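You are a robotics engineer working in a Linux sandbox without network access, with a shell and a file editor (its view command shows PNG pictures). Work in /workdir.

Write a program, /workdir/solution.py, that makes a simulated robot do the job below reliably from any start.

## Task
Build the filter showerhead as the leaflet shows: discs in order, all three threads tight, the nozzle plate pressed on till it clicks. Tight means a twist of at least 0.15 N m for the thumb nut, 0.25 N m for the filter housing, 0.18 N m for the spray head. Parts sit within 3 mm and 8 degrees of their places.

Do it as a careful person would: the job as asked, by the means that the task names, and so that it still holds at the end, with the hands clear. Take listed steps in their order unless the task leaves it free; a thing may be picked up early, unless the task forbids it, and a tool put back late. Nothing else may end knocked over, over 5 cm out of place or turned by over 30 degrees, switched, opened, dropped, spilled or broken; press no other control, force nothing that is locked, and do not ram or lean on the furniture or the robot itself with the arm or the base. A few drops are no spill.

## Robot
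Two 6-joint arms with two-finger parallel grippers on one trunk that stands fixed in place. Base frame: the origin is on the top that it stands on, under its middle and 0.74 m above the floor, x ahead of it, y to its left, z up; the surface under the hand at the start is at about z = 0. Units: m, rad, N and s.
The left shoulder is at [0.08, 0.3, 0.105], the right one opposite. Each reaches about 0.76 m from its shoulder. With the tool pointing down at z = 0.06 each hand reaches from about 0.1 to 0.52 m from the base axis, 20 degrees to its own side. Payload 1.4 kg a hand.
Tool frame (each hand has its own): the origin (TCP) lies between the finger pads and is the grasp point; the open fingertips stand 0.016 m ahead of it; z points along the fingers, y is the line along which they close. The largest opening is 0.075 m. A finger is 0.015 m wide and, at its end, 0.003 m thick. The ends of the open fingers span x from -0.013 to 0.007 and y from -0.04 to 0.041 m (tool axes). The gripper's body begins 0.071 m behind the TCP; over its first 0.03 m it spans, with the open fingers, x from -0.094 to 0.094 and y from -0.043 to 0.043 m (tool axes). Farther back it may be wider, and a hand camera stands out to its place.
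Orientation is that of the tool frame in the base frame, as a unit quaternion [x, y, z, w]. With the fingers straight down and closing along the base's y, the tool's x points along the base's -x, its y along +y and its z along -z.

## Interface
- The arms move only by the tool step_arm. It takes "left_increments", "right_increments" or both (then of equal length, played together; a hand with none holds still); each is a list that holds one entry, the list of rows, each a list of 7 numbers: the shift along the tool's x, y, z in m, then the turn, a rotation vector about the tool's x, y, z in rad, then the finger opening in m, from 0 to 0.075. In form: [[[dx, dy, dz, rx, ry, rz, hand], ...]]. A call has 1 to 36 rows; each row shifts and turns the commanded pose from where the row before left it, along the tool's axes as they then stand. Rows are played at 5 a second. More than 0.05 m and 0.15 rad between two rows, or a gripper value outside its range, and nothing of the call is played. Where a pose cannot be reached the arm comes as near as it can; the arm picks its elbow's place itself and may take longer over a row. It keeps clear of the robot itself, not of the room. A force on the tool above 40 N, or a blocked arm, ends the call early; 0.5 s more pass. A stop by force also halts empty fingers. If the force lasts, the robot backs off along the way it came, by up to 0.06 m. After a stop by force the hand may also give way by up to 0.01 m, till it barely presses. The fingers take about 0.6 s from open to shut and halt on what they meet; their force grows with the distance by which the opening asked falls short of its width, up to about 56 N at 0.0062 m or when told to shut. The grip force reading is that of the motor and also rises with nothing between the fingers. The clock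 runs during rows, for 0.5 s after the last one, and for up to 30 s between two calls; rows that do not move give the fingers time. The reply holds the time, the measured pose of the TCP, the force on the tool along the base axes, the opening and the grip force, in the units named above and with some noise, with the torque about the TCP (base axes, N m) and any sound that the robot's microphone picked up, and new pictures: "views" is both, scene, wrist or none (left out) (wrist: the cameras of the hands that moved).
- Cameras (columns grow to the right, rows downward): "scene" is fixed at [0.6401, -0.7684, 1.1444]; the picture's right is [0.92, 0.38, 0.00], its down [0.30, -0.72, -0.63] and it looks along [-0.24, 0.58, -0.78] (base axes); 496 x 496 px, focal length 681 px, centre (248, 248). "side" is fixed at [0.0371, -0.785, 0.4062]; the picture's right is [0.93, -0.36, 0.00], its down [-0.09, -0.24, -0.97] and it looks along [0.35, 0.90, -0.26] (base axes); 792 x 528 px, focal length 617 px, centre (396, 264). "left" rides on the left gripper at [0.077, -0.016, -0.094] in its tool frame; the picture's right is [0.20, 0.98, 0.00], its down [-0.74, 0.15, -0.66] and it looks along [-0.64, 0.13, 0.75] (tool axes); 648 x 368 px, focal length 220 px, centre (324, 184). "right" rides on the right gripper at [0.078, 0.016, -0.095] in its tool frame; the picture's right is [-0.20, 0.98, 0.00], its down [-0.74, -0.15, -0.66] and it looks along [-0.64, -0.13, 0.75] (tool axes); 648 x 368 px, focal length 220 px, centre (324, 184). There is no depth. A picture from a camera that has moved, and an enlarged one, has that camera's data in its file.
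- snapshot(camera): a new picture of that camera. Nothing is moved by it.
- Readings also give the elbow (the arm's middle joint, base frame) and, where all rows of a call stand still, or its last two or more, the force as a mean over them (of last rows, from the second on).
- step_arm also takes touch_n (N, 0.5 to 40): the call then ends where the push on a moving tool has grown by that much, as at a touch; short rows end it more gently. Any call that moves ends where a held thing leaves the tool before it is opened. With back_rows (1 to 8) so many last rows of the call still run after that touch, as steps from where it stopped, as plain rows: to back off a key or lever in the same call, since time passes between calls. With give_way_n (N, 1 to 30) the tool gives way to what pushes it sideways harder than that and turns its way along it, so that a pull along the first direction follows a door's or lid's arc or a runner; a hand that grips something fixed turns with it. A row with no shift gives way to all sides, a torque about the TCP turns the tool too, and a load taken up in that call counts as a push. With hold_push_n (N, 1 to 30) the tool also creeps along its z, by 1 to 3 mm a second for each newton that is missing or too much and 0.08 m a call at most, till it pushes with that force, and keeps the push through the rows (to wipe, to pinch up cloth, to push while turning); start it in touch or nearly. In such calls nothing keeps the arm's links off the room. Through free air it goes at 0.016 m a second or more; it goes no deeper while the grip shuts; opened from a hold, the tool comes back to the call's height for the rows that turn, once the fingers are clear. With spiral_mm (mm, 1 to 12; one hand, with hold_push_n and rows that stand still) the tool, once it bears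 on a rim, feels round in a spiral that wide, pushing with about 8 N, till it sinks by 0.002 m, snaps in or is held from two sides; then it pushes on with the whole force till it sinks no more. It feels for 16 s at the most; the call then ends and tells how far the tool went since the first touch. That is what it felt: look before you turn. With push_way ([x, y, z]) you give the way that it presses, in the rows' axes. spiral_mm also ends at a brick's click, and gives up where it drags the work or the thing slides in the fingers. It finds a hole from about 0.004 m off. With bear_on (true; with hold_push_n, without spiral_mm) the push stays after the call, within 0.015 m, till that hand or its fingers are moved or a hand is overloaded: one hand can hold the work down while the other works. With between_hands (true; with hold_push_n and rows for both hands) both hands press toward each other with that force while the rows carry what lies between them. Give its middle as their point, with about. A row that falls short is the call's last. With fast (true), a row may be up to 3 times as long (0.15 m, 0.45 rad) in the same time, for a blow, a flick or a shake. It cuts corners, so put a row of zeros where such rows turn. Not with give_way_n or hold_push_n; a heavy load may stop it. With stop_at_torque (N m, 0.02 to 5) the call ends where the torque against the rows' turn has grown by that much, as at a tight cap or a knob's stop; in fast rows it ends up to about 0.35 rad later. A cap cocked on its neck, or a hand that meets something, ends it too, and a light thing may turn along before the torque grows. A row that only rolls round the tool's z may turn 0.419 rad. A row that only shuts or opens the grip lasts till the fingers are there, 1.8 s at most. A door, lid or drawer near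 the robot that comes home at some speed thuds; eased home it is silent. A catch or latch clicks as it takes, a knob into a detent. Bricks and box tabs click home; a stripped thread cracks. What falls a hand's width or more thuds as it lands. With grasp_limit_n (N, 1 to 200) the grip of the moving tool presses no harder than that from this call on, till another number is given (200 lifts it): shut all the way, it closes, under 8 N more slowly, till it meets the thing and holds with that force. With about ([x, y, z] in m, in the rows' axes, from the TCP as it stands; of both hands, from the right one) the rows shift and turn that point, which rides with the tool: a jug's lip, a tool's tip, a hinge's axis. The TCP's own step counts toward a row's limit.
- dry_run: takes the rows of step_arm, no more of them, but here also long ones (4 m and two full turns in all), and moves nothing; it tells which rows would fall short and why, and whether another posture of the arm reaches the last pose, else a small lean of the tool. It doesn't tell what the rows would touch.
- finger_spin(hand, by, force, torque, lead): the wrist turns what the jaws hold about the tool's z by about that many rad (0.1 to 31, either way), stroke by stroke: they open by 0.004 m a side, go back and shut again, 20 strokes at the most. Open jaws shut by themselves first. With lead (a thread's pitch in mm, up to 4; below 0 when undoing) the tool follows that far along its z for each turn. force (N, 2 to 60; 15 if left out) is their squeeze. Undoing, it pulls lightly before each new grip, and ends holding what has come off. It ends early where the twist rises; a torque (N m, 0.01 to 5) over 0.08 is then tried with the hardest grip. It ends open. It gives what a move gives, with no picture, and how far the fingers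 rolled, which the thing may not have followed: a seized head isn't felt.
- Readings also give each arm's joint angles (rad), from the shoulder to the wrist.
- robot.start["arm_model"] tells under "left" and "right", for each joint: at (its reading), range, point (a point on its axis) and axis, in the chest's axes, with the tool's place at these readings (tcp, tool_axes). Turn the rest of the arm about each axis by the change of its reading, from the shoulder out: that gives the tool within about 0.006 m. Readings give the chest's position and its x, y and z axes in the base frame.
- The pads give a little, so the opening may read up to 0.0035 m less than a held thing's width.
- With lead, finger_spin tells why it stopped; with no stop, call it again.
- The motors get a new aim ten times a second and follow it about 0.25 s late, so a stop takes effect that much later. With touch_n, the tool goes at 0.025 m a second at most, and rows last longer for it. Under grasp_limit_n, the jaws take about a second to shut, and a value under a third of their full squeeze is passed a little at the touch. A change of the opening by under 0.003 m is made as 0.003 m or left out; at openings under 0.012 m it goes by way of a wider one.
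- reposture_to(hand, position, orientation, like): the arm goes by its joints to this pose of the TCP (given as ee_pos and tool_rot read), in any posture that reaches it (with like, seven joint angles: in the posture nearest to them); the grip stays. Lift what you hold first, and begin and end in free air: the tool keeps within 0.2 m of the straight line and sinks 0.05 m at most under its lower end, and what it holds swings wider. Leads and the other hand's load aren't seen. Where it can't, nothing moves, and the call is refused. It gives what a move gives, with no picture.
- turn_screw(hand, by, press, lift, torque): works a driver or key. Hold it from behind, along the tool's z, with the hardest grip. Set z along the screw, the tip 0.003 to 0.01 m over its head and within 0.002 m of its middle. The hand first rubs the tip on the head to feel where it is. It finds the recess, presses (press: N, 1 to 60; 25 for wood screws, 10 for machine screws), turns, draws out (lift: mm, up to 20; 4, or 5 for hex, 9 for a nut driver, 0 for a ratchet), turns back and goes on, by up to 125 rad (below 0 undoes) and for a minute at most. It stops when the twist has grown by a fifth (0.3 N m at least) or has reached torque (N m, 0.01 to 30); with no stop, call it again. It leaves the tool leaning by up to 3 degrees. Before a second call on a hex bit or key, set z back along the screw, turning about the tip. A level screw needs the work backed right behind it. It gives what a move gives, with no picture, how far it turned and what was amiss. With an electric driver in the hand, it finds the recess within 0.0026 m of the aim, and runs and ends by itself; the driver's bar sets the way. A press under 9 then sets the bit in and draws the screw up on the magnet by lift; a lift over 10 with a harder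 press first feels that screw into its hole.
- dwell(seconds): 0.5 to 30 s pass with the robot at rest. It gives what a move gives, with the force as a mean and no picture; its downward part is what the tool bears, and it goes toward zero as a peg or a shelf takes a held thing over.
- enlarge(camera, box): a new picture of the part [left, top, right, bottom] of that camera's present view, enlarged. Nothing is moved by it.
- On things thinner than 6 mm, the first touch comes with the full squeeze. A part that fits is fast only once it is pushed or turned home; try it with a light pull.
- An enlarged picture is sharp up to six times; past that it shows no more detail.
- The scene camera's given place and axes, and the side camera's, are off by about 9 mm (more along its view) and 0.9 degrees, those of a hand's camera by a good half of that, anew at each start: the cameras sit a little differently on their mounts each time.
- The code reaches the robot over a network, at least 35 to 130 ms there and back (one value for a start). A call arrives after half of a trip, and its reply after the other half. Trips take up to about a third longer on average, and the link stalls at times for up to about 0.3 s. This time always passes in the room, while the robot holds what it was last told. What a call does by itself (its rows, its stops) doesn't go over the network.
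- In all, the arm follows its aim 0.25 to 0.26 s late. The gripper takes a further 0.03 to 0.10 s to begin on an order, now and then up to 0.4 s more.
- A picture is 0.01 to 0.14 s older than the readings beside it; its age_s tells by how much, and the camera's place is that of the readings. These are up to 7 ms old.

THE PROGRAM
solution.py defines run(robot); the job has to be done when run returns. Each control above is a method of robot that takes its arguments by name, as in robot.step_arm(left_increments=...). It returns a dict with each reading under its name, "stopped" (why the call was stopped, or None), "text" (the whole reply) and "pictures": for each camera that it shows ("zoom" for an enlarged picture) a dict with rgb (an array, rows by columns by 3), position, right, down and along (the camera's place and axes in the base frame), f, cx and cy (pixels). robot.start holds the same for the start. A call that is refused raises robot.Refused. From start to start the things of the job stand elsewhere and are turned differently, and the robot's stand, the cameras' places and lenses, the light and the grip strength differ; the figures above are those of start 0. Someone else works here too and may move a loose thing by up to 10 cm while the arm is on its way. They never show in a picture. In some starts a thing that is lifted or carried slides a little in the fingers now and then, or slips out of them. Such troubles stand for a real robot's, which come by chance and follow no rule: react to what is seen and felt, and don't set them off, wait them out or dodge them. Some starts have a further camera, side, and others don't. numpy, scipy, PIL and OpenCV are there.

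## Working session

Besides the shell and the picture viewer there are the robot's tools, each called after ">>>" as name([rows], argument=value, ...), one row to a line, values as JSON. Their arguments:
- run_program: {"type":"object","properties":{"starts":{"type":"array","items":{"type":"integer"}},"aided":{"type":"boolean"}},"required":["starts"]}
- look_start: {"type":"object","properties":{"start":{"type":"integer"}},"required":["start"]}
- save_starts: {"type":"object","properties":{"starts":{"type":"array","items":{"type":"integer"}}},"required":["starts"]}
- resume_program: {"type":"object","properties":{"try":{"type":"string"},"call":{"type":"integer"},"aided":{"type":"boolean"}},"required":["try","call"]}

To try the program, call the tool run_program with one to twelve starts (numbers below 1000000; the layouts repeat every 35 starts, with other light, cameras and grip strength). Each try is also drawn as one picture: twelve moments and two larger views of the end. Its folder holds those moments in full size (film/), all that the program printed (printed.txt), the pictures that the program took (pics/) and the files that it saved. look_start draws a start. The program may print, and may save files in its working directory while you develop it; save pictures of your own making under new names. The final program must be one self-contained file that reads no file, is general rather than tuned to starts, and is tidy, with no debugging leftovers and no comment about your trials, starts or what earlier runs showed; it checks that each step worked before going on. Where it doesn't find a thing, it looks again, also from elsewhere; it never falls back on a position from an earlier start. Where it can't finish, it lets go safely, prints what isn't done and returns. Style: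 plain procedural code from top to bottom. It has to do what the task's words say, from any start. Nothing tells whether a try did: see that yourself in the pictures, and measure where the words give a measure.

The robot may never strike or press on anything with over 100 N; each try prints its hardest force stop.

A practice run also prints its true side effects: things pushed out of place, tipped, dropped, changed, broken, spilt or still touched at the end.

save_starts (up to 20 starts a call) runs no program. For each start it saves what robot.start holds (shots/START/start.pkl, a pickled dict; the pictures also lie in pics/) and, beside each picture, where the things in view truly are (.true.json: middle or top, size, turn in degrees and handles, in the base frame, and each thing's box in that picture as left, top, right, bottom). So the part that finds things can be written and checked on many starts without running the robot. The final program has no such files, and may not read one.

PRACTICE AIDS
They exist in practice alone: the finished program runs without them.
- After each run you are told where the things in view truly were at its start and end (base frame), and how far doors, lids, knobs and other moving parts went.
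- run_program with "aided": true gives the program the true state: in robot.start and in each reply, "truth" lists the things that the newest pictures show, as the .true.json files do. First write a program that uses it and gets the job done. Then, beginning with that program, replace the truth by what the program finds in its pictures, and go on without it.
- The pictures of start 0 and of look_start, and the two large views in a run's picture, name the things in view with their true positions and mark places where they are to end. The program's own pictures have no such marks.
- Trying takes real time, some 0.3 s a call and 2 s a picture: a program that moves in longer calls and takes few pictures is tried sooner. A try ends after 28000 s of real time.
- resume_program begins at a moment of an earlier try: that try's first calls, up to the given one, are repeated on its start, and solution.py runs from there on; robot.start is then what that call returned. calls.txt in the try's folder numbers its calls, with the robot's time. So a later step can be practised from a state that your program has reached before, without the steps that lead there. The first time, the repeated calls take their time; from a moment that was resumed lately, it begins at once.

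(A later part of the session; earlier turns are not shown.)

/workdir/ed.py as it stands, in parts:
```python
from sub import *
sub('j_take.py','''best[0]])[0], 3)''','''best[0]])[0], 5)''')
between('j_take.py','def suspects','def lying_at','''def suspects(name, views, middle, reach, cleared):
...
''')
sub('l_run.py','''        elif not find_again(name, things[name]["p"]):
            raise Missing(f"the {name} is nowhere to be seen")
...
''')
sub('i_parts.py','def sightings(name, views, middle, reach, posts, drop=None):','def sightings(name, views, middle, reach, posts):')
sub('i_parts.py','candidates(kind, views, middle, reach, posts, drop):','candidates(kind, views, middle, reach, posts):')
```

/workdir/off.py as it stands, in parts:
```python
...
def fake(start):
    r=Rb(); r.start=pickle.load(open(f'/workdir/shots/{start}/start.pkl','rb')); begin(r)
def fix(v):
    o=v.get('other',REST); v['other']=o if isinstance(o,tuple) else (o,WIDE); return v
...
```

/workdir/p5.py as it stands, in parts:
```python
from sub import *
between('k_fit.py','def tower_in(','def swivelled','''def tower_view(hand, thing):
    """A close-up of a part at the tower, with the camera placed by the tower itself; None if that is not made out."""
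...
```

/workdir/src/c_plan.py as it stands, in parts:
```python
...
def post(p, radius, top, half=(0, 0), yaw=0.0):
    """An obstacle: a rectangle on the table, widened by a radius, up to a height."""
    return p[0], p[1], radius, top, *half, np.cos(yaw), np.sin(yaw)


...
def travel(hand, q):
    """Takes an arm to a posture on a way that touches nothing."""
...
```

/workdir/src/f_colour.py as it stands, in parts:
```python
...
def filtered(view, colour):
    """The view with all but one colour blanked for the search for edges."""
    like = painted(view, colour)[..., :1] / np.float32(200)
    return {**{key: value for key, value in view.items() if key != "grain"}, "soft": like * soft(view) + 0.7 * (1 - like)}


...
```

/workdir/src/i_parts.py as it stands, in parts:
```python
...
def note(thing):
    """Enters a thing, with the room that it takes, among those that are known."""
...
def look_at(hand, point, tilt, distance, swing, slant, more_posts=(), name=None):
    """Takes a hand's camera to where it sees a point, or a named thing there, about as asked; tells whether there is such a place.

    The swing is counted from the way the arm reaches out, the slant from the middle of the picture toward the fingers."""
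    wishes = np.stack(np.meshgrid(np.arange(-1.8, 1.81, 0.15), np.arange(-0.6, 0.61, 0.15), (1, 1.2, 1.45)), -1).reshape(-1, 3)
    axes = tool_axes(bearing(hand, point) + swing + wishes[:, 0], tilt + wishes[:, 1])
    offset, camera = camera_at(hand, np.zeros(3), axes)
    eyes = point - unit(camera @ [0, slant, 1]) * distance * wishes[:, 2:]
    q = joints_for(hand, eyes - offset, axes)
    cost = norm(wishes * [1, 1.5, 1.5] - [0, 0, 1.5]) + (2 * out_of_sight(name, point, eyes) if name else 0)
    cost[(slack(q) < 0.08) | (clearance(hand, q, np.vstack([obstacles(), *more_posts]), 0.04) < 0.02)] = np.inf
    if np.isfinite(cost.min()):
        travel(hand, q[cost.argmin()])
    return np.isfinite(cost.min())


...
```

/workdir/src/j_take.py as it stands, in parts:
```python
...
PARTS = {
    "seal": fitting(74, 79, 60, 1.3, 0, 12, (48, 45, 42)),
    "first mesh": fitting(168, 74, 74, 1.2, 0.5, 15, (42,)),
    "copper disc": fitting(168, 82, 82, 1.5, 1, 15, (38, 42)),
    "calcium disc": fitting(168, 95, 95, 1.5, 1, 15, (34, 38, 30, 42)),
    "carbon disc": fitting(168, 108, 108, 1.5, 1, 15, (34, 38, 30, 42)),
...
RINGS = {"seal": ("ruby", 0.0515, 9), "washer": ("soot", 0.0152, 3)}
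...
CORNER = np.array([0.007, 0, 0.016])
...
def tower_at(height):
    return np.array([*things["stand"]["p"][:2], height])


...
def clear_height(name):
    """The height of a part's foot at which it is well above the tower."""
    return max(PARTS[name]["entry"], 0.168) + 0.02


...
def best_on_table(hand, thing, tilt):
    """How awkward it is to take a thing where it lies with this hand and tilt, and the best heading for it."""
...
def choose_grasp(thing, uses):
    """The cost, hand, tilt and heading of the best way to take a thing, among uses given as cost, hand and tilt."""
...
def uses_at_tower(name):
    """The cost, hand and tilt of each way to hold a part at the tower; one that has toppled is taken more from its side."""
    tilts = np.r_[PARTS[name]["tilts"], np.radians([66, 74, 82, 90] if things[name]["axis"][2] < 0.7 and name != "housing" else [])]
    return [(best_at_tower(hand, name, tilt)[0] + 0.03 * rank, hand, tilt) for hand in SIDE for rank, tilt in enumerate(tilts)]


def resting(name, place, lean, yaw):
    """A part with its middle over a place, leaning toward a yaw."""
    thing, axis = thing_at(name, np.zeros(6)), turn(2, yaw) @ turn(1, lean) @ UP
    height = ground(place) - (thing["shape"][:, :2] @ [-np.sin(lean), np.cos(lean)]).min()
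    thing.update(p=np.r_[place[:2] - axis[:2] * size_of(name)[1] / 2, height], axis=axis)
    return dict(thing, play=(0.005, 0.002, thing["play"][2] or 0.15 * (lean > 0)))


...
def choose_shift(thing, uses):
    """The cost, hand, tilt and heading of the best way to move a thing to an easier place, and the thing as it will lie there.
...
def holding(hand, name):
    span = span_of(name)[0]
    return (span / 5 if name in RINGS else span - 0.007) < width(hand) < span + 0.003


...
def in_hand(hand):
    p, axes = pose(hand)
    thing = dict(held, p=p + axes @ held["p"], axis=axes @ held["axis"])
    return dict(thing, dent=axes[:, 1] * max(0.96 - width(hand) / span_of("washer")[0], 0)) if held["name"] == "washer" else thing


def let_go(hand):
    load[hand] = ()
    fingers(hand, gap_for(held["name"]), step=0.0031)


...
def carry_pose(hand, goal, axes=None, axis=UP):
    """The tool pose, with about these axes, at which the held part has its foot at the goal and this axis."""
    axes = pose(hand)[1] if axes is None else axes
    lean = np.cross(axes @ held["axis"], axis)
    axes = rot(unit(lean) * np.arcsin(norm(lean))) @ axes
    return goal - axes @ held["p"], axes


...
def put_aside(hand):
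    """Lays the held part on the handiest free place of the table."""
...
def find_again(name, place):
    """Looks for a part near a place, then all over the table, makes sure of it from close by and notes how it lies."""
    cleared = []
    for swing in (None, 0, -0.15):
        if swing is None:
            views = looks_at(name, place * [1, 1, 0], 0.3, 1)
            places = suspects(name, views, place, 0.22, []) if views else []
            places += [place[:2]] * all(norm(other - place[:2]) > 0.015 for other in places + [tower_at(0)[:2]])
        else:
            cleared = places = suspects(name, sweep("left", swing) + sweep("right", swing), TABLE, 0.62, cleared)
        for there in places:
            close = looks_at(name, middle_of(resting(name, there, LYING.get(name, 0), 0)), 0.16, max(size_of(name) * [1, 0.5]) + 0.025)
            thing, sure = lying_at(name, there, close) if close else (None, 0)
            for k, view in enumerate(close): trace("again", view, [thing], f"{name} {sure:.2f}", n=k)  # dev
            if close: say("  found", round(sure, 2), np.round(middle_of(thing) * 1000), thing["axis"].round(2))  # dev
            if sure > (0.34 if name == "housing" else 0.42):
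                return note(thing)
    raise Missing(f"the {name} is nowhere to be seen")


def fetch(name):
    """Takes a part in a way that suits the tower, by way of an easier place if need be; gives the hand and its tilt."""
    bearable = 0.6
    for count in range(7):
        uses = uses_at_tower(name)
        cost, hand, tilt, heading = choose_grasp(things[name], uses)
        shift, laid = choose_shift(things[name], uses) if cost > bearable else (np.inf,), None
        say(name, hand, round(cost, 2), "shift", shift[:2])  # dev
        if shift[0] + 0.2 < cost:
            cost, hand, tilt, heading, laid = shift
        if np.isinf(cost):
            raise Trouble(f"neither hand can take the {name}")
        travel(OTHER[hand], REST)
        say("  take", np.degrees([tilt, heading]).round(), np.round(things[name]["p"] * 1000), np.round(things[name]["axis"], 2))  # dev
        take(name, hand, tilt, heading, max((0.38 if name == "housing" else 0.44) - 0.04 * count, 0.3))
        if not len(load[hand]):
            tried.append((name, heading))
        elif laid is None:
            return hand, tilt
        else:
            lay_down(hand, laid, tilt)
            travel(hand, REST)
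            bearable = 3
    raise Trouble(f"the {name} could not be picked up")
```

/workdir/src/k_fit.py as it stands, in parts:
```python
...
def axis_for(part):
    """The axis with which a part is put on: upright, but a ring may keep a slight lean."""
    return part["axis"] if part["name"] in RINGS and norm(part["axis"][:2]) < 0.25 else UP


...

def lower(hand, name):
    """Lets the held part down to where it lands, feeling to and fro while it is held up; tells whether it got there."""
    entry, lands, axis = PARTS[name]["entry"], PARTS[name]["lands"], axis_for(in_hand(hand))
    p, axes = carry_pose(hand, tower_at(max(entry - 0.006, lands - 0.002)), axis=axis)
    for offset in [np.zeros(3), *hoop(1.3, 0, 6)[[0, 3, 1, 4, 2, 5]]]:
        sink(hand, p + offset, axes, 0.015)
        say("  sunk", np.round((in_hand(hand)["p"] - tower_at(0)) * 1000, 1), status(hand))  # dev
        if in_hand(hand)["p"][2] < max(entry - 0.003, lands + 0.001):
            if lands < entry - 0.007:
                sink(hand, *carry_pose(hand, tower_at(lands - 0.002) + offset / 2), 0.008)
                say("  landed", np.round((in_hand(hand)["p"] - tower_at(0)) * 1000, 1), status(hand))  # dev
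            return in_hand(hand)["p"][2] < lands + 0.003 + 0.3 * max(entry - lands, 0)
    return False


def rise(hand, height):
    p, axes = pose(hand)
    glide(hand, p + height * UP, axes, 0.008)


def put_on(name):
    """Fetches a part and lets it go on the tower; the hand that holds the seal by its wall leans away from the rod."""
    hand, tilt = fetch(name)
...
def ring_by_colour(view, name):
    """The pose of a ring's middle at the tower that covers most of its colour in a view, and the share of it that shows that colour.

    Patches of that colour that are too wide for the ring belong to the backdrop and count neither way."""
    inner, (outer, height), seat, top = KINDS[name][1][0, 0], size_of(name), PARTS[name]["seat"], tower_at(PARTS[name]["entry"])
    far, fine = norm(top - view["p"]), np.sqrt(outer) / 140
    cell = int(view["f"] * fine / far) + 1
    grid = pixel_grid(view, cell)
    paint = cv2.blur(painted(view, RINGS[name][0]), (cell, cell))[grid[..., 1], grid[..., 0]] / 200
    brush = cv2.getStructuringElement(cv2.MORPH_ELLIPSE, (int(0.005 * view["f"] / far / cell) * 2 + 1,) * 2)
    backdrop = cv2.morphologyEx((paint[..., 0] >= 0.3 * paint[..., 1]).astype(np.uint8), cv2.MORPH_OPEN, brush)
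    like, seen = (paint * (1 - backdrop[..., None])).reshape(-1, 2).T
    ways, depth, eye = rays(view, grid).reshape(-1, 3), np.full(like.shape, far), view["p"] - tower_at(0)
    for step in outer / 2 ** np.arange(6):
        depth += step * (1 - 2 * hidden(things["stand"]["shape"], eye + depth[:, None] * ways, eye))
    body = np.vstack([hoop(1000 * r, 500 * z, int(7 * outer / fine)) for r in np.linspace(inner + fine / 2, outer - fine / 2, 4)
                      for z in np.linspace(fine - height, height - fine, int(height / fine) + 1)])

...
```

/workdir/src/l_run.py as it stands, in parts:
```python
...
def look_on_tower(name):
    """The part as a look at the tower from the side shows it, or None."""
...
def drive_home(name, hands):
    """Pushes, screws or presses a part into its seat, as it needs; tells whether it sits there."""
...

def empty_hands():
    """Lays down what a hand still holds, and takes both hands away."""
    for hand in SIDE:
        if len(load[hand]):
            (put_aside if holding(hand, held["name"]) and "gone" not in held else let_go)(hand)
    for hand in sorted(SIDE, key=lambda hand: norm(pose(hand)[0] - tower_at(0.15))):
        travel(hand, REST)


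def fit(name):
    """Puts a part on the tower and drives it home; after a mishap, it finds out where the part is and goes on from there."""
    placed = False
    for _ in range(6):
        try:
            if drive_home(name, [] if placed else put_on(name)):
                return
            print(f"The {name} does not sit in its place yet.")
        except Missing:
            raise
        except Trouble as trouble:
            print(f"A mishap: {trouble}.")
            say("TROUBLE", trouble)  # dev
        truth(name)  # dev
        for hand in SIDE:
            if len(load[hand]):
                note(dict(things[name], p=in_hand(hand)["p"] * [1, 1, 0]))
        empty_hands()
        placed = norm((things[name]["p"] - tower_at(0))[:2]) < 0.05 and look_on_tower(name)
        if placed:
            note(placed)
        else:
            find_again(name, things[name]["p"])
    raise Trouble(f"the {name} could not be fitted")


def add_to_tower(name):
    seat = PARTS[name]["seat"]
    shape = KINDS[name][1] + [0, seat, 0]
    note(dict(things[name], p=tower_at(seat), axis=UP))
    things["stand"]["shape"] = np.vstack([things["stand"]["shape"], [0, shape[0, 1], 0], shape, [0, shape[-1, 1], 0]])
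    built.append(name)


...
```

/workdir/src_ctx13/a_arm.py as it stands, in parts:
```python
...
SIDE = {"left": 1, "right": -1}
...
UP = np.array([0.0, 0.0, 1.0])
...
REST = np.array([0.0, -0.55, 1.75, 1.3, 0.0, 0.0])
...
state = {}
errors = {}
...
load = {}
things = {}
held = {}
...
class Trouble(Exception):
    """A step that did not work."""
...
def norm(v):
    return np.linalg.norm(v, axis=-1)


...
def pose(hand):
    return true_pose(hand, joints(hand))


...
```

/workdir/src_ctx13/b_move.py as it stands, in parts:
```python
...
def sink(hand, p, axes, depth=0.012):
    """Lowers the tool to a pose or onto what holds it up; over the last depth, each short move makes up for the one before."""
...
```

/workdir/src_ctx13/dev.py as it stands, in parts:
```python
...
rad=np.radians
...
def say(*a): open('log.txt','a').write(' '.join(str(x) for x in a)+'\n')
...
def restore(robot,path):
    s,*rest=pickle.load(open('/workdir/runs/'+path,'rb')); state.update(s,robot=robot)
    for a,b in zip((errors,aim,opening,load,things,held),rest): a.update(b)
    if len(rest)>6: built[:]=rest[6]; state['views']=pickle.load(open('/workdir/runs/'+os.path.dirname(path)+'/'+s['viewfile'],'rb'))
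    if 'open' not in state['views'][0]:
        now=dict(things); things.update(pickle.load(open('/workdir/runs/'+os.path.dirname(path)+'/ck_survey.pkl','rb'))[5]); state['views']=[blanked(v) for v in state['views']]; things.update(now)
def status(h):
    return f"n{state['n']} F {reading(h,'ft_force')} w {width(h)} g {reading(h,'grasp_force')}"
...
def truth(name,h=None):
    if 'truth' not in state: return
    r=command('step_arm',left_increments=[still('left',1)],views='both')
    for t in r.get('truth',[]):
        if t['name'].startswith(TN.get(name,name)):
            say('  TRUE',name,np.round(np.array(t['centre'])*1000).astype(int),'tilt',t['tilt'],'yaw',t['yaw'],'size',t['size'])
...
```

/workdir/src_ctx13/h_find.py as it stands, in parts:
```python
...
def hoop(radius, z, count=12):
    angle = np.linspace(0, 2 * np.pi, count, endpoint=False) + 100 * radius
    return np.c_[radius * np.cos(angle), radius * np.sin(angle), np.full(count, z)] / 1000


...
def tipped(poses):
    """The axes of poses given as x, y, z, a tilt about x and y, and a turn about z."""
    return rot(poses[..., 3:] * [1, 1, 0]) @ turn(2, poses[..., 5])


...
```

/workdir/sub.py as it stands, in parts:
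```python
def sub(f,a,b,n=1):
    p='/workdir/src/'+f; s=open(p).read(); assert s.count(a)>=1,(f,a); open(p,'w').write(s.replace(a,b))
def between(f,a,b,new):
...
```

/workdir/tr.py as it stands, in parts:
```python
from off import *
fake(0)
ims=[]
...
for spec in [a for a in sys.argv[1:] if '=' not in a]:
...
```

```bash
cd /workdir; cat > t_i.py <<'EOF'
from off import *
import off
restore(None,'078_start22/ck_washer.pkl')
off.travel=lambda h,q: None
off.say=lambda *a: None
name='spray head'
for yaw in (71,251):
    th=resting(name,np.array([0.172,-0.338]),1.27,rad(yaw)); note(th)
    uses=uses_at_tower(name); print(yaw,choose_grasp(th,uses)); print(choose_shift(th,uses)[:4])
# map of places that can be looked at / taken
for y in np.arange(-0.6,0.01,0.04):
    row=''
    for x in np.arange(-0.04,0.8,0.04):
        p=np.array([x,y,0.02]); c='.'
        for k,d in ((3,0.3),(2,0.23),(1,0.16)):
            if any(look_at(h,p,0.2,d,s,-0.25,[post(p,0.04,0.065)]) for h in SIDE for s in (-0.7,0.7)): c=str(k)
        row+=c
    row+='   '
    for x in np.arange(-0.04,0.8,0.04):
        th=resting('clay disc',np.array([x,y]),0,0)
        c=min(best_on_table(h,th,t)[0] for h in SIDE for t in rad([-20,0,20,40,50]))
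        row+='.' if np.isinf(c) else 'm' if c>3 else 'o'
    print(f'{y:5.2f}',row)
EOF
python3 t_i.py; cat > t_j.py <<'EOF'
from off import *
fake(0)
for d in sys.argv[1:]:
    out=[]
    for f in sorted(glob.glob(f'runs/{d}/views/*_ring.pkl'))[:6]:
        v=fix(pickle.load(open(f,'rb'))); 
        if 'tower' not in v or v['tower']['shape'][:,1].max()>0.2 or v.get('cast') is None: continue
        state['cast',v['hand']]=v['cast']; errors.update(v['errors']); things['stand']=v['tower']
        m,s=ring_by_colour(filtered(v,'ruby'),'seal'); ax=tipped(m)[:,2]
        t=v['text'].split(); old=t[0] if len(t)==1 else t[2]+'/'+t[4]
        out.append(f"{old}>{s:.2f}/{(m[2]-ax[2]*.0025+.0294*norm(ax[:2])-.06)*1000:.1f}")
    print(d,*out)
EOF
python3 t_j.py 073_start45 076_start68 077_start45 078_start16 078_start17 078_start29
```

```text
71 (inf, None, None, None)
(np.float64(2.1864589839140818), 'right', np.float64(1.0471975511965976), np.float64(-3.036872898470133))
251 (inf, None, None, None)
(np.float64(2.209938640647274), 'right', np.float64(1.0471975511965976), np.float64(-0.3141592653589793))
-0.60 111111111111111111112   oooooooooooooooooom..
-0.56 111111111111111111112   ooooooooooooooooooo..
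-0.52 111111111111111111111   ooooooooooooooooooo..
-0.48 111111111111111111111   oooooooooooooooooooo.
-0.44 111111111111111111111   oooooooooooooooooooo.
-0.40 333321111111111111111   omo..ooooooooooooooo.
-0.36 322222111111111111111   o.....oooooooooooooo.
-0.32 222221111111111111111   ......mooooooooooooo.
-0.28 222111111111111111111   ......oooooooooooooo.
-0.24 111111111111111111111   o....ooooooooooooooo.
-0.20 111111111111111111111   o...oooooooooooooooo.
-0.16 111111111111111111111   oooooooooooooooooooo.
-0.12 111111111111111111111   oooooooooooooooooooo.
-0.08 111111111111111111111   .oooooooooooooooooo..
-0.04 111111111111111111112   ...ooooooooooooooo...
 0.00 211111111111111111122   ...ooooooo...oooo....
073_start45 0.91/23.6>0.87/23.8 0.93/16.6>0.78/16.8 0.95/16.7>0.86/17.2 0.94/12.9>0.86/13.2 0.93/13.0>0.82/13.6 0.94/12.9>0.79/13.3
076_start68 0.93/25.5>0.91/25.8 0.95/0.8>0.73/0.0
077_start45 0.90/14.2>0.80/14.4 0.94/11.3>0.83/11.6 0.93/11.5>0.81/11.4 0.94/6.3>0.71/6.2 0.93/6.2>0.77/6.2 0.95/0.8>0.75/0.9
078_start16 0.89/0.4>0.72/0.2 0.95/0.3>0.68/0.4
078_start17 0.95/0.2>0.75/0.5 0.95/0.2>0.74/0.7
078_start29 0.93/11.2>0.77/11.6 0.92/11.4>0.83/11.8 0.94/1.1>0.77/0.3
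```

```bash
cd /workdir; python3 - <<'EOF'
from sub import *
sub('k_fit.py','(int(0.005 * view["f"] / far / cell) * 2 + 1,) * 2)','(int(outer * view["f"] / far / cell) | 1,) * 2)')
sub('i_parts.py','(1, 1.2, 1.45))','(1, 1.2, 1.45, 1.9))')
between('k_fit.py','def lower','def rise','''def lower(hand, name):
    """Lets the held part down to where it lands, feeling to and fro while it is held up; tells whether it got there.

    A ring only goes as far as the fingertips stay clear of the tower."""
    entry, lands, axis = PARTS[name]["entry"], PARTS[name]["lands"], axis_for(in_hand(hand))
    p, axes = carry_pose(hand, tower_at(max(entry - 0.006, lands - 0.002)), axis=axis)
    if name in RINGS:
        sink(hand, p + max(entry + 0.001 - (p + axes @ CORNER)[2], 0) * UP, axes, 0.015)
        say("  sunk", np.round((in_hand(hand)["p"] - tower_at(0)) * 1000, 1), status(hand))  # dev
        return True
    for offset in [np.zeros(3), *hoop(1.3, 0, 6)[[0, 3, 1, 4, 2, 5]]]:
        sink(hand, p + offset, axes, 0.015)
        say("  sunk", np.round((in_hand(hand)["p"] - tower_at(0)) * 1000, 1), status(hand))  # dev
        if in_hand(hand)["p"][2] < max(entry - 0.003, lands + 0.001):
            if lands < entry - 0.007:
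                sink(hand, *carry_pose(hand, tower_at(lands - 0.002) + offset / 2), 0.008)
                say("  landed", np.round((in_hand(hand)["p"] - tower_at(0)) * 1000, 1), status(hand))  # dev
            return in_hand(hand)["p"][2] < lands + 0.003 + 0.3 * max(entry - lands, 0)
    return False


''')
between('l_run.py','def empty_hands','def add_to_tower','''def empty_hands():
    """Lays down what a hand still holds, and takes both hands away."""
    for hand in SIDE:
        if len(load[hand]) and ("gone" in held or not holding(hand, held["name"])):
            let_go(hand)
        elif len(load[hand]):
            off = in_hand(hand)["p"] - tower_at(clear_height(held["name"]))
            if norm(off[:2]) < 0.03 and off[2] < 0:
                rise(hand, -off[2])
            put_aside(hand)
    for hand in sorted(SIDE, key=lambda hand: norm(pose(hand)[0] - tower_at(0.15))):
        travel(hand, REST)


def recover(name):
    """Frees the hands after a mishap and finds out where a part is; tells whether it is on the tower."""
    truth(name)  # dev
    for hand in SIDE:
        if len(load[hand]):
            note(dict(things[name], p=in_hand(hand)["p"] * [1, 1, 0]))
    empty_hands()
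    part = norm((things[name]["p"] - tower_at(0))[:2]) < 0.05 and look_on_tower(name)
    if part:
        note(part)
    else:
        find_again(name, things[name]["p"])
    return bool(part)


def fit(name):
    """Puts a part on the tower and drives it home; after a mishap, it goes on from wherever the part then is."""
    for count in range(7):
        try:
            if drive_home(name, [] if count and recover(name) else put_on(name)):
                return
            print(f"The {name} does not sit in its place yet.")
        except Missing:
            raise
        except Trouble as trouble:
            print(f"A mishap: {trouble}.")
            say("TROUBLE", trouble)  # dev
    raise Trouble(f"the {name} could not be fitted")


''')
EOF
python3 t_j.py 076_start68 078_start16; python3 t_h.py 078_start16; cat summ.py | head -40; python3 summ.py 078
```

```text
076_start68 0.93/25.5>0.93/25.9 0.95/0.8>0.95/1.0
078_start16 0.89/0.4>0.89/1.0 0.95/0.3>0.95/-0.1
078_start16 0.33>0.85/9.9 0.61/8.0>0.74/9.3 0.50>0.80/1.9 0.38>0.89/0.1 0.36>0.88/1.2 0.20>0.82/0.6
import sys,re,glob
for d in sorted(glob.glob(f'/workdir/runs/{sys.argv[1]}_start*'),key=lambda d:int(d.split('start')[1])):
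    if len(sys.argv)>2 and d.split('start')[1] not in sys.argv[2:]: continue
    L=open(d+'/log.txt').read().split('\n'); out=[]; ev=[]; seg=[]
    for l in L:
        seg.append(l)
        if l.startswith(('STOP','SLIP','TROUBLE','  TRUE','  sighted','  found','NOTE')) and 'torque' not in l: ev.append(re.sub(r'stopped in |\(the readings.*|; the commanded.*','',l)[:130])
        if 'heard' in l: ev.append(l[:60])
        if l.startswith('== check'):
            m=re.match(r'== checkpoint (.*) call (\d+) t ([\d.]+)',l); c=lambda k:sum(x.startswith(k) for x in seg)
            out.append(f"{m[1][:5]}@{m[2]}"+''.join(f' {t}{c(k)}' for t,k,n in (('T','  take',1),('A','  off',2),('S','  sunk',1),('C','  combed',0),('K','  stroke',0)) if c(k)>n)); seg=[]; t=m[3]
    print('##',d.split('/')[-1],'t',t,open(d+'/printed.txt').read().strip()[:100]); print('  '+' | '.join(out))
    for e in ev: print('    ',e)
## 078_start14 t 394.6 A mishap: the seal does not go on.
Stopped: the seal slipped out of the fingers. Not done: seal, fir
  surve@56 | stopp@296 A4 S21
     TROUBLE the seal does not go on
       TRUE seal [359   0  85] tilt 13 yaw -50.0 size [0.059, 0.059, 0.005]
     STOP 294 row 11 (right hand): the held thing left the tool
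## 078_start16 t 1902.7 A mishap: the washer slipped out of the fingers.
The washer does not sit in its place yet.
Stopped: 
  surve@57 | seal@126 C1 | first@183 T2 | coppe@232 | calci@283 | carbo@327 | clay @380 | zeoli@438 A3 | secon@488 | thumb@704 S3 K18 | housi@846 K11 | flow @894 | stopp@1105 T2 C1
       sighted 0.7 [637. 281.]
       sighted 0.29 [602. -27.]
       sighted 0.28 [628.  -0.]
       found 0.59 [638. 278.   4.] [0. 0. 1.]
     STOP 910 row 6 (left hand): the held thing left the tool
     TROUBLE the washer slipped out of the fingers
       TRUE washer [213 -85  11] tilt 180 yaw -42.0 size [0.021, 0.02, 0.005]
       sighted 0.73 [219. -85.]
       sighted 0.3 [242. -43.]
       found 0.75 [220. -83.  10.] [-0.01 -0.01  1.  ]
       TRUE washer [396  29 199] tilt 180 yaw -32.0 size [0.021, 0.02, 0.005]
       sighted 0.43 [220. -19.]
       sighted 0.28 [485. -10.]
       sighted 0.26 [251.  16.]
       found 0.4 [230. -30.  24.] [0.57 0.59 0.58]
       found 0.16 [477.   6.  11.] [-0.79  0.62  0.  ]
       found 0.25 [251.  29.  18.] [-0.63 -0.65  0.43]
       sighted 0.3 [ 239. -546.]
       sighted 0.26 [229. -34.]
       found 0.2 [ 243. -544.   11.] [ 0.32  0.95 -0.03]
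       found 0.35 [231. -34.  26.] [0.6  0.52 0.61]
## 078_start17 t 2141.1 A mishap: the housing slipped out of the fingers.
A mishap: the washer slipped out of the fingers.
  surve@56 | seal@125 C1 | first@181 | coppe@232 | calci@280 | carbo@332 | clay @375 | zeoli@421 | secon@467 | thumb@724 K22 | housi@949 T3 A4 K11 | flow @995 | washe@1094 T2 C1 | spray@1234 K11 | nozzl@1295
     STOP 743 row 7 (right hand): the held thing left the tool
     TROUBLE the housing slipped out of the fingers
       TRUE housing [ 555 -201   29] tilt 90 yaw -130.0 size [0.058, 0.058, 0.131]
       sighted 1.17 [ 570. -207.]
       sighted 0.64 [ 670. -256.]
       sighted 0.58 [ 507. -176.]
       found 0.34 [ 574. -204.   29.] [-0.72  0.69 -0.01]
       sighted 1.07 [ 569. -207.]
       sighted 0.61 [ 534. -116.]
       sighted 0.58 [ 670. -237.]
       found 0.38 [ 572. -203.   29.] [-0.73  0.69 -0.01]
     STOP 1011 row 6 (right hand): the held thing left the tool
     TROUBLE the washer slipped out of the fingers
       sighted 0.98 [ 381. -290.]
       sighted 0.27 [ 350. -218.]
       found 0.77 [ 381. -290.   10.] [-0.02  0.02  1.  ]
       TEXT 1289 heard: snap
## 078_start18 t 2277.0 
  surve@57 | seal@249 C5 | first@298 | coppe@379 T2 | calci@462 T2 | carbo@511 | clay @606 T2 A4 | zeoli@657 | secon@702 | thumb@904 S2 K18 | housi@1078 T2 K11 | flow @1121 | washe@1185 C1 | spray@1321 K10 | nozzl@1385
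       TEXT 1379 heard: snap
## 078_start22 t 1867.9 A mishap: the spray head slipped out of the fingers.
Stopped: the spray head is nowhere to be seen. 
  surve@56 | seal@133 C1 | first@182 | coppe@230 | calci@272 | carbo@329 | clay @385 A3 | zeoli@430 | secon@478 | thumb@681 K19 | housi@850 T2 K11 | flow @896 | washe@986 T2 | stopp@1127
     STOP 1002 row 10 (right hand): the held thing left the tool
       TEXT 1002 heard: thud
     TROUBLE the spray head slipped out of the fingers
       TRUE spray head [ 158 -340   24] tilt 73 yaw 71.0 size [0.058, 0.058, 0.062]
       sighted 0.55 [ 287. -696.]
       sighted 0.53 [ 480. -676.]
       sighted 0.53 [ 533. -699.]
       found 0.26 [ 274. -722.   27.] [-0.04 -0.96  0.29]
       found 0.31 [ 496. -661.   24.] [-0.   -0.95  0.3 ]
       found 0.2 [ 526. -704.   36.] [ 0.8  -0.49 -0.34]
       found 0.12 [ 441. -548.   35.] [ 0.66  0.65 -0.37]
       sighted 0.79 [ 179. -339.]
       sighted 0.47 [554. 220.]
       sighted 0.44 [572. 168.]
       found 0.27 [586. 242.  50.] [ 0.25  0.44 -0.86]
       found 0.24 [593. 181.  43.] [-0.47  0.03 -0.88]
       sighted 0.48 [578. 133.]
       sighted 0.47 [ 611. -488.]
       sighted 0.47 [529. 307.]
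       found 0.26 [585. 144.  42.] [ 0.45  0.25 -0.86]
       found 0.23 [ 638. -481.   46.] [ 0.2  -0.91 -0.35]
       found 0.13 [527. 306.  24.] [0.92 0.25 0.3 ]
## 078_start29 t 2053.3 A mishap: the housing slipped out of the fingers.
  surve@56 | seal@128 C1 | first@178 | coppe@220 | calci@270 | carbo@347 T2 | clay @393 | zeoli@440 | secon@487 | thumb@665 K16 | housi@957 T3 A5 S8 K11 | flow @1002 | washe@1061 C1 | spray@1227 K10 | nozzl@1293
     STOP 680 row 15 (right hand): the held thing left the tool
       TEXT 680 heard: thud
     TROUBLE the housing slipped out of the fingers
       TRUE housing [ 401 -282   29] tilt 90 yaw -79.0 size [0.058, 0.058, 0.131]
       sighted 1.11 [ 410. -274.]
       sighted 0.67 [ 368. -287.]
       sighted 0.61 [211. -56.]
       found 0.49 [ 412. -277.   31.] [0.98 0.22 0.01]
       TEXT 1284 heard: snap
```

```bash
cd /workdir; sed -n '/checkpoint thumb/,/screw/p' runs/078_start29/log.txt | cut -c1-120 | tail -36; echo; sed -n '/checkpoint thumb/,/screw/p' runs/078_start17/log.txt | cut -c1-120 | tail -27; echo; sed -n '/checkpoint survey/,/checkpoint seal/p' runs/078_start18/log.txt | cut -c1-100 | tail -24
```

```text
  sighted 0.67 [ 368. -287.]
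  sighted 0.61 [211. -56.]
  found 0.49 [ 412. -277.   31.] [0.98 0.22 0.01]
housing None inf shift (np.float64(1.66187252808439), 'right')
  take [130. -18.] [ 349. -292.   30.] [0.98 0.22 0.01]
  look 698 housing 0.69 [-3.3 -0.6  2.8] [0.98 0.2  0.  ]
  look 701 housing 0.54 [ 2.4  0.6 -1.3] [0.98 0.2  0.01]
  at [0.1 0.3 1.8]
  grip n714 F [-1.2 -1.1  2.9] w 0.0575 g 53.9
housing right 0.17 shift (inf,)
  take [90.  0.] [ 303. -273.   29.] [0.87 0.5  0.  ]
  look 732 housing 0.66 [0.7 6.  1.1] [0.86 0.5  0.01]
  look 735 housing 0.67 [-0.   0.1  0.5] [0.87 0.5  0.  ]
  at [0.4 0.  0.3]
  grip n743 F [ 0.4 -0.3  1.1] w 0.0564 g 54.2
  tower 752 left 0.63 [ -3.2   2.1 163.3] [-2.1  0.5] [ 3.7 -1.1  0.4]
  off [-3.2  2.1  0.3] [-2.1  0.5]
  tower 759 left 0.56 [ -1.8  -1.3 160. ] [-0.1  0.7] [ 3.7 -1.1  0.4]
  off [-1.8 -1.3 -3. ] [-0.1  0.7]
  tower 764 left 0.52 [ -1.3  -0.1 161.3] [-0.1  0.6] [ 3.7 -1.2  0.4]
  off [-1.3 -0.1 -1.7] [-0.1  0.6]
  sunk [  0.6   1.9 155.6] n775 F [-0.8  0.   2.5] w 0.0564 g 54.2
  sunk [  0.6  -0.5 155.6] n784 F [0.5 0.3 1.2] w 0.0564 g 53.8
  sunk [  0.9   3.  155.5] n793 F [-1.4 -2.1  2.9] w 0.0564 g 53.7
  sunk [  1.5   0.2 155.8] n802 F [0.6 0.4 1.2] w 0.0564 g 54.3
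  sunk [  0.8   3.3 156.1] n811 F [ 0.5 -0.4  1.4] w 0.0564 g 53.5
  sunk [  1.9   1.3 155.5] n820 F [ 1.   0.8 -0.3] w 0.0564 g 54.1
  sunk [ -1.3   1.  155.3] n829 F [ 0.4 -0.6  1.9] w 0.0564 g 54.0
  tower 831 right 0.34 [  1.3  -2.7 154.8] [2.1 0.7] [-1.5 -0.  -0. ]
  tower 832 left 0.56 [  0.6  -3.4 156. ] [1.3 0. ] [ 3.4 -1.   0.4]
  off [ 0.7 -3.4 -7.3] [ 1.5 -0.1]
  tower 839 left 0.56 [ -1.    1.  163.6] [-0.4 -0.5] [ 3.8 -1.1  0.4]
  off [-1.   1.   0.6] [-0.4 -0.5]
  sunk [ -1.8  -0.2 147.5] n848 F [0.3 0.4 0.3] w 0.0564 g 54.0
  landed [ 0.2  1.3 71.9] n857 F [-8.5  8.5  1.7] w 0.0564 g 53.8
  screw right [ 60.  60. 130.  30.]

  look 761 housing 0.40 [-1.7  2.8 -4.9] [-0.74  0.67  0.  ]
  look 763 housing 0.37 [-0.1  0.1  4.6] [-0.74  0.67 -0.03]
  sighted 1.07 [ 569. -207.]
  sighted 0.61 [ 534. -116.]
  sighted 0.58 [ 670. -237.]
  found 0.38 [ 572. -203.   29.] [-0.73  0.69 -0.01]
housing right 1.09 shift (np.float64(1.0066896319894123), 'right')
  take [  66. -180.] [ 619. -248.   29.] [-0.73  0.69 -0.01]
  look 777 housing 0.40 [ 0.2  1.9 -4.7] [-0.74  0.67  0.  ]
  look 780 housing 0.36 [-0.1 -1.9 -1. ] [-0.73  0.68  0.02]
  at [-0.5 -0.3 -2.8]
  grip n793 F [-0.8 -0.3  0.9] w 0.0556 g 58.1
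  tower 801 right 0.43 [ -4.8  -5.7 162.3] [2.4 1.4] [-0.9 -0.7 -0.3]
  tower 802 left 0.54 [ -5.6  -4.4 162.2] [0.1 1.8] [-0.9 -0.7 -0.1]
  off [-4.6 -5.5 -0.8] [1.  0.8]
  tower 807 right 0.47 [  0.4  -1.9 160.3] [2.2 0.5] [-2.8  0.4 -0.2]
  tower 808 left 0.53 [ -0.1   0.6 161.6] [-1.1  0.8] [-0.9 -0.7 -0. ]
  off [ 1.6 -1.2 -2. ] [ 0.1 -0.4]
  tower 813 right 0.46 [ -4.4  -0.9 158.4] [2.1 1.1] [-1.8  0.5 -0.4]
  tower 814 left 0.51 [ -4.3   0.3 159.2] [0.  1.5] [-0.8 -0.7 -0. ]
  off [-3.6 -0.5 -4.2] [0.9 0.6]
  tower 818 right 0.46 [ -1.5   0.4 162.2] [1.5 0.8] [-1.4 -0.3 -0.1]
  tower 819 left 0.57 [ -0.7   0.8 163.1] [-0.6  1.1] [-0.8 -0.7 -0. ]
  off [-0.7  0.8 -0.3] [0.2 0.3]
  sunk [ -1.3  -0.6 149.5] n830 F [-0.6 -0.9 -1. ] w 0.0556 g 57.7
  landed [-2.2 -0.9 70.9] n839 F [-5.6 -4.8  4.3] w 0.0556 g 57.9
  screw right [ 60.  36. 106.   6.]

  tower 79 left 0.51 [ 2.1  0.1 84.8] [-4.9  4. ] [0.7 0.3 0.1]
  off [1.8 0.3 2.9] [-4.5  3.8]
  sunk [-0.5 -0.3 78.9] n92 F [-4.1 -3.7  5.6] w 0.0044 g 11.9
  ring 101 r 48 0.94 high 10.1 [-0.5  1. ] [-4.  3.]
  combed 75.6 far 23.5 top 74.7 shift 0 [ 0.9 -0.1]
  pushed 9 [74.7, 69.5, 68.1] n115 F [0.9 0.9 8.6] w 0.0517 g 0.0
  ring 120 r 48 0.93 high 7.7 [-0.9  0.5] [2. 3.]
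  ring 126 r -12 0.95 high 7.7 [-0.5  0.6] [2. 3.]
  combed 73.3 far 24.2 top 72.4 shift 0 [-0.5 -1. ]
  pushed 9 [72.2, 69.2, 68.1] n145 F [-0.4  0.2 11.5] w 0.0517 g 0.1
  ring 151 r -13 0.94 high 5.9 [-1.   0.8] [ 2. -0.]
  ring 158 r 78 0.94 high 6.3 [-1.   0.2] [ 4. -1.]
  combed 72.4 far 25.7 top 71.0 shift 0 [ 3.1 -1.9]
  pushed 9 [70.1, 68.2, 67.3] n173 F [ 1.9  0.1 10.3] w 0.0517 g 0.0
  ring 179 r 77 0.93 high 7.9 [-1.2 -0.6] [ 5. -1.]
  ring 187 r 78 0.95 high 7.9 [-1.2 -0.4] [ 5. -1.]
  combed 71.6 far 25.5 top 72.4 shift 0.001 [ 1.1 -0.8]
  pushed 9 [70.8, 68.9, 67.2] n208 F [-0.3  0.5  9.9] w 0.0517 g 0.0
  ring 214 r 77 0.95 high 7.9 [-1.2 -0.7] [ 4. -0.]
  ring 221 r 84 0.96 high 0.1 [-0.2 -1.2] [0. 0.]
  combed 66.3 far 25.0 top 65.1 shift -0.001 [ 1.  -0.6]
  pushed 12 [65.5, 64.5, 63.6, 62.5] n244 F [-0.8 -1.4 13.2] w 0.0517 g 0.3
  ring 248 r 84 0.95 high 0.1 [-0.2 -1.2] [0. 0.]
== checkpoint seal call 249 t 449.6 cpu 107 MB 511 wall 7330
```

```bash
cd /workdir; python3 tr.py 078:17:744-780 cols=4 scale=0.6
```

```text
8
```

View /workdir/m.png

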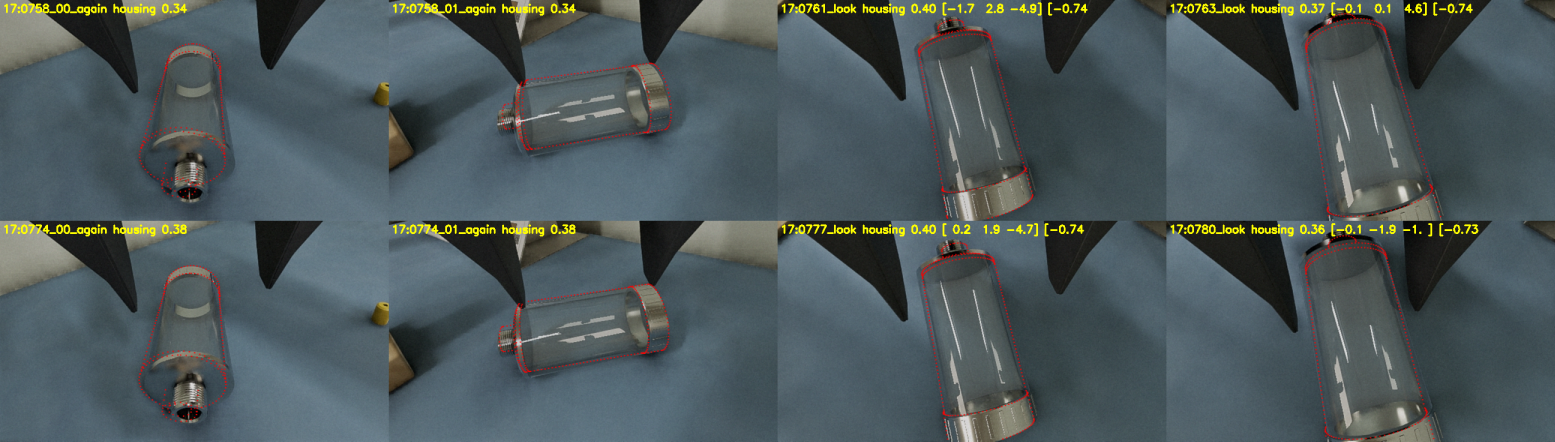

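```bash
cd /workdir; python3 - <<'EOF'
from sub import *
sub('j_take.py','sure > (0.34 if name == "housing" else 0.42)','sure > (0.27 if name == "housing" else 0.42)')
sub('j_take.py','max((0.38 if name == "housing" else 0.44) - 0.04 * count, 0.3))','(0.38 if name == "housing" else 0.44) - min(0.06 * count, 0.14))')
EOF
sh mk.sh; python3 -c "import solution"; python3 -m pyflakes solution.py | head
```

```text
python3.13: No module named pyflakes
```

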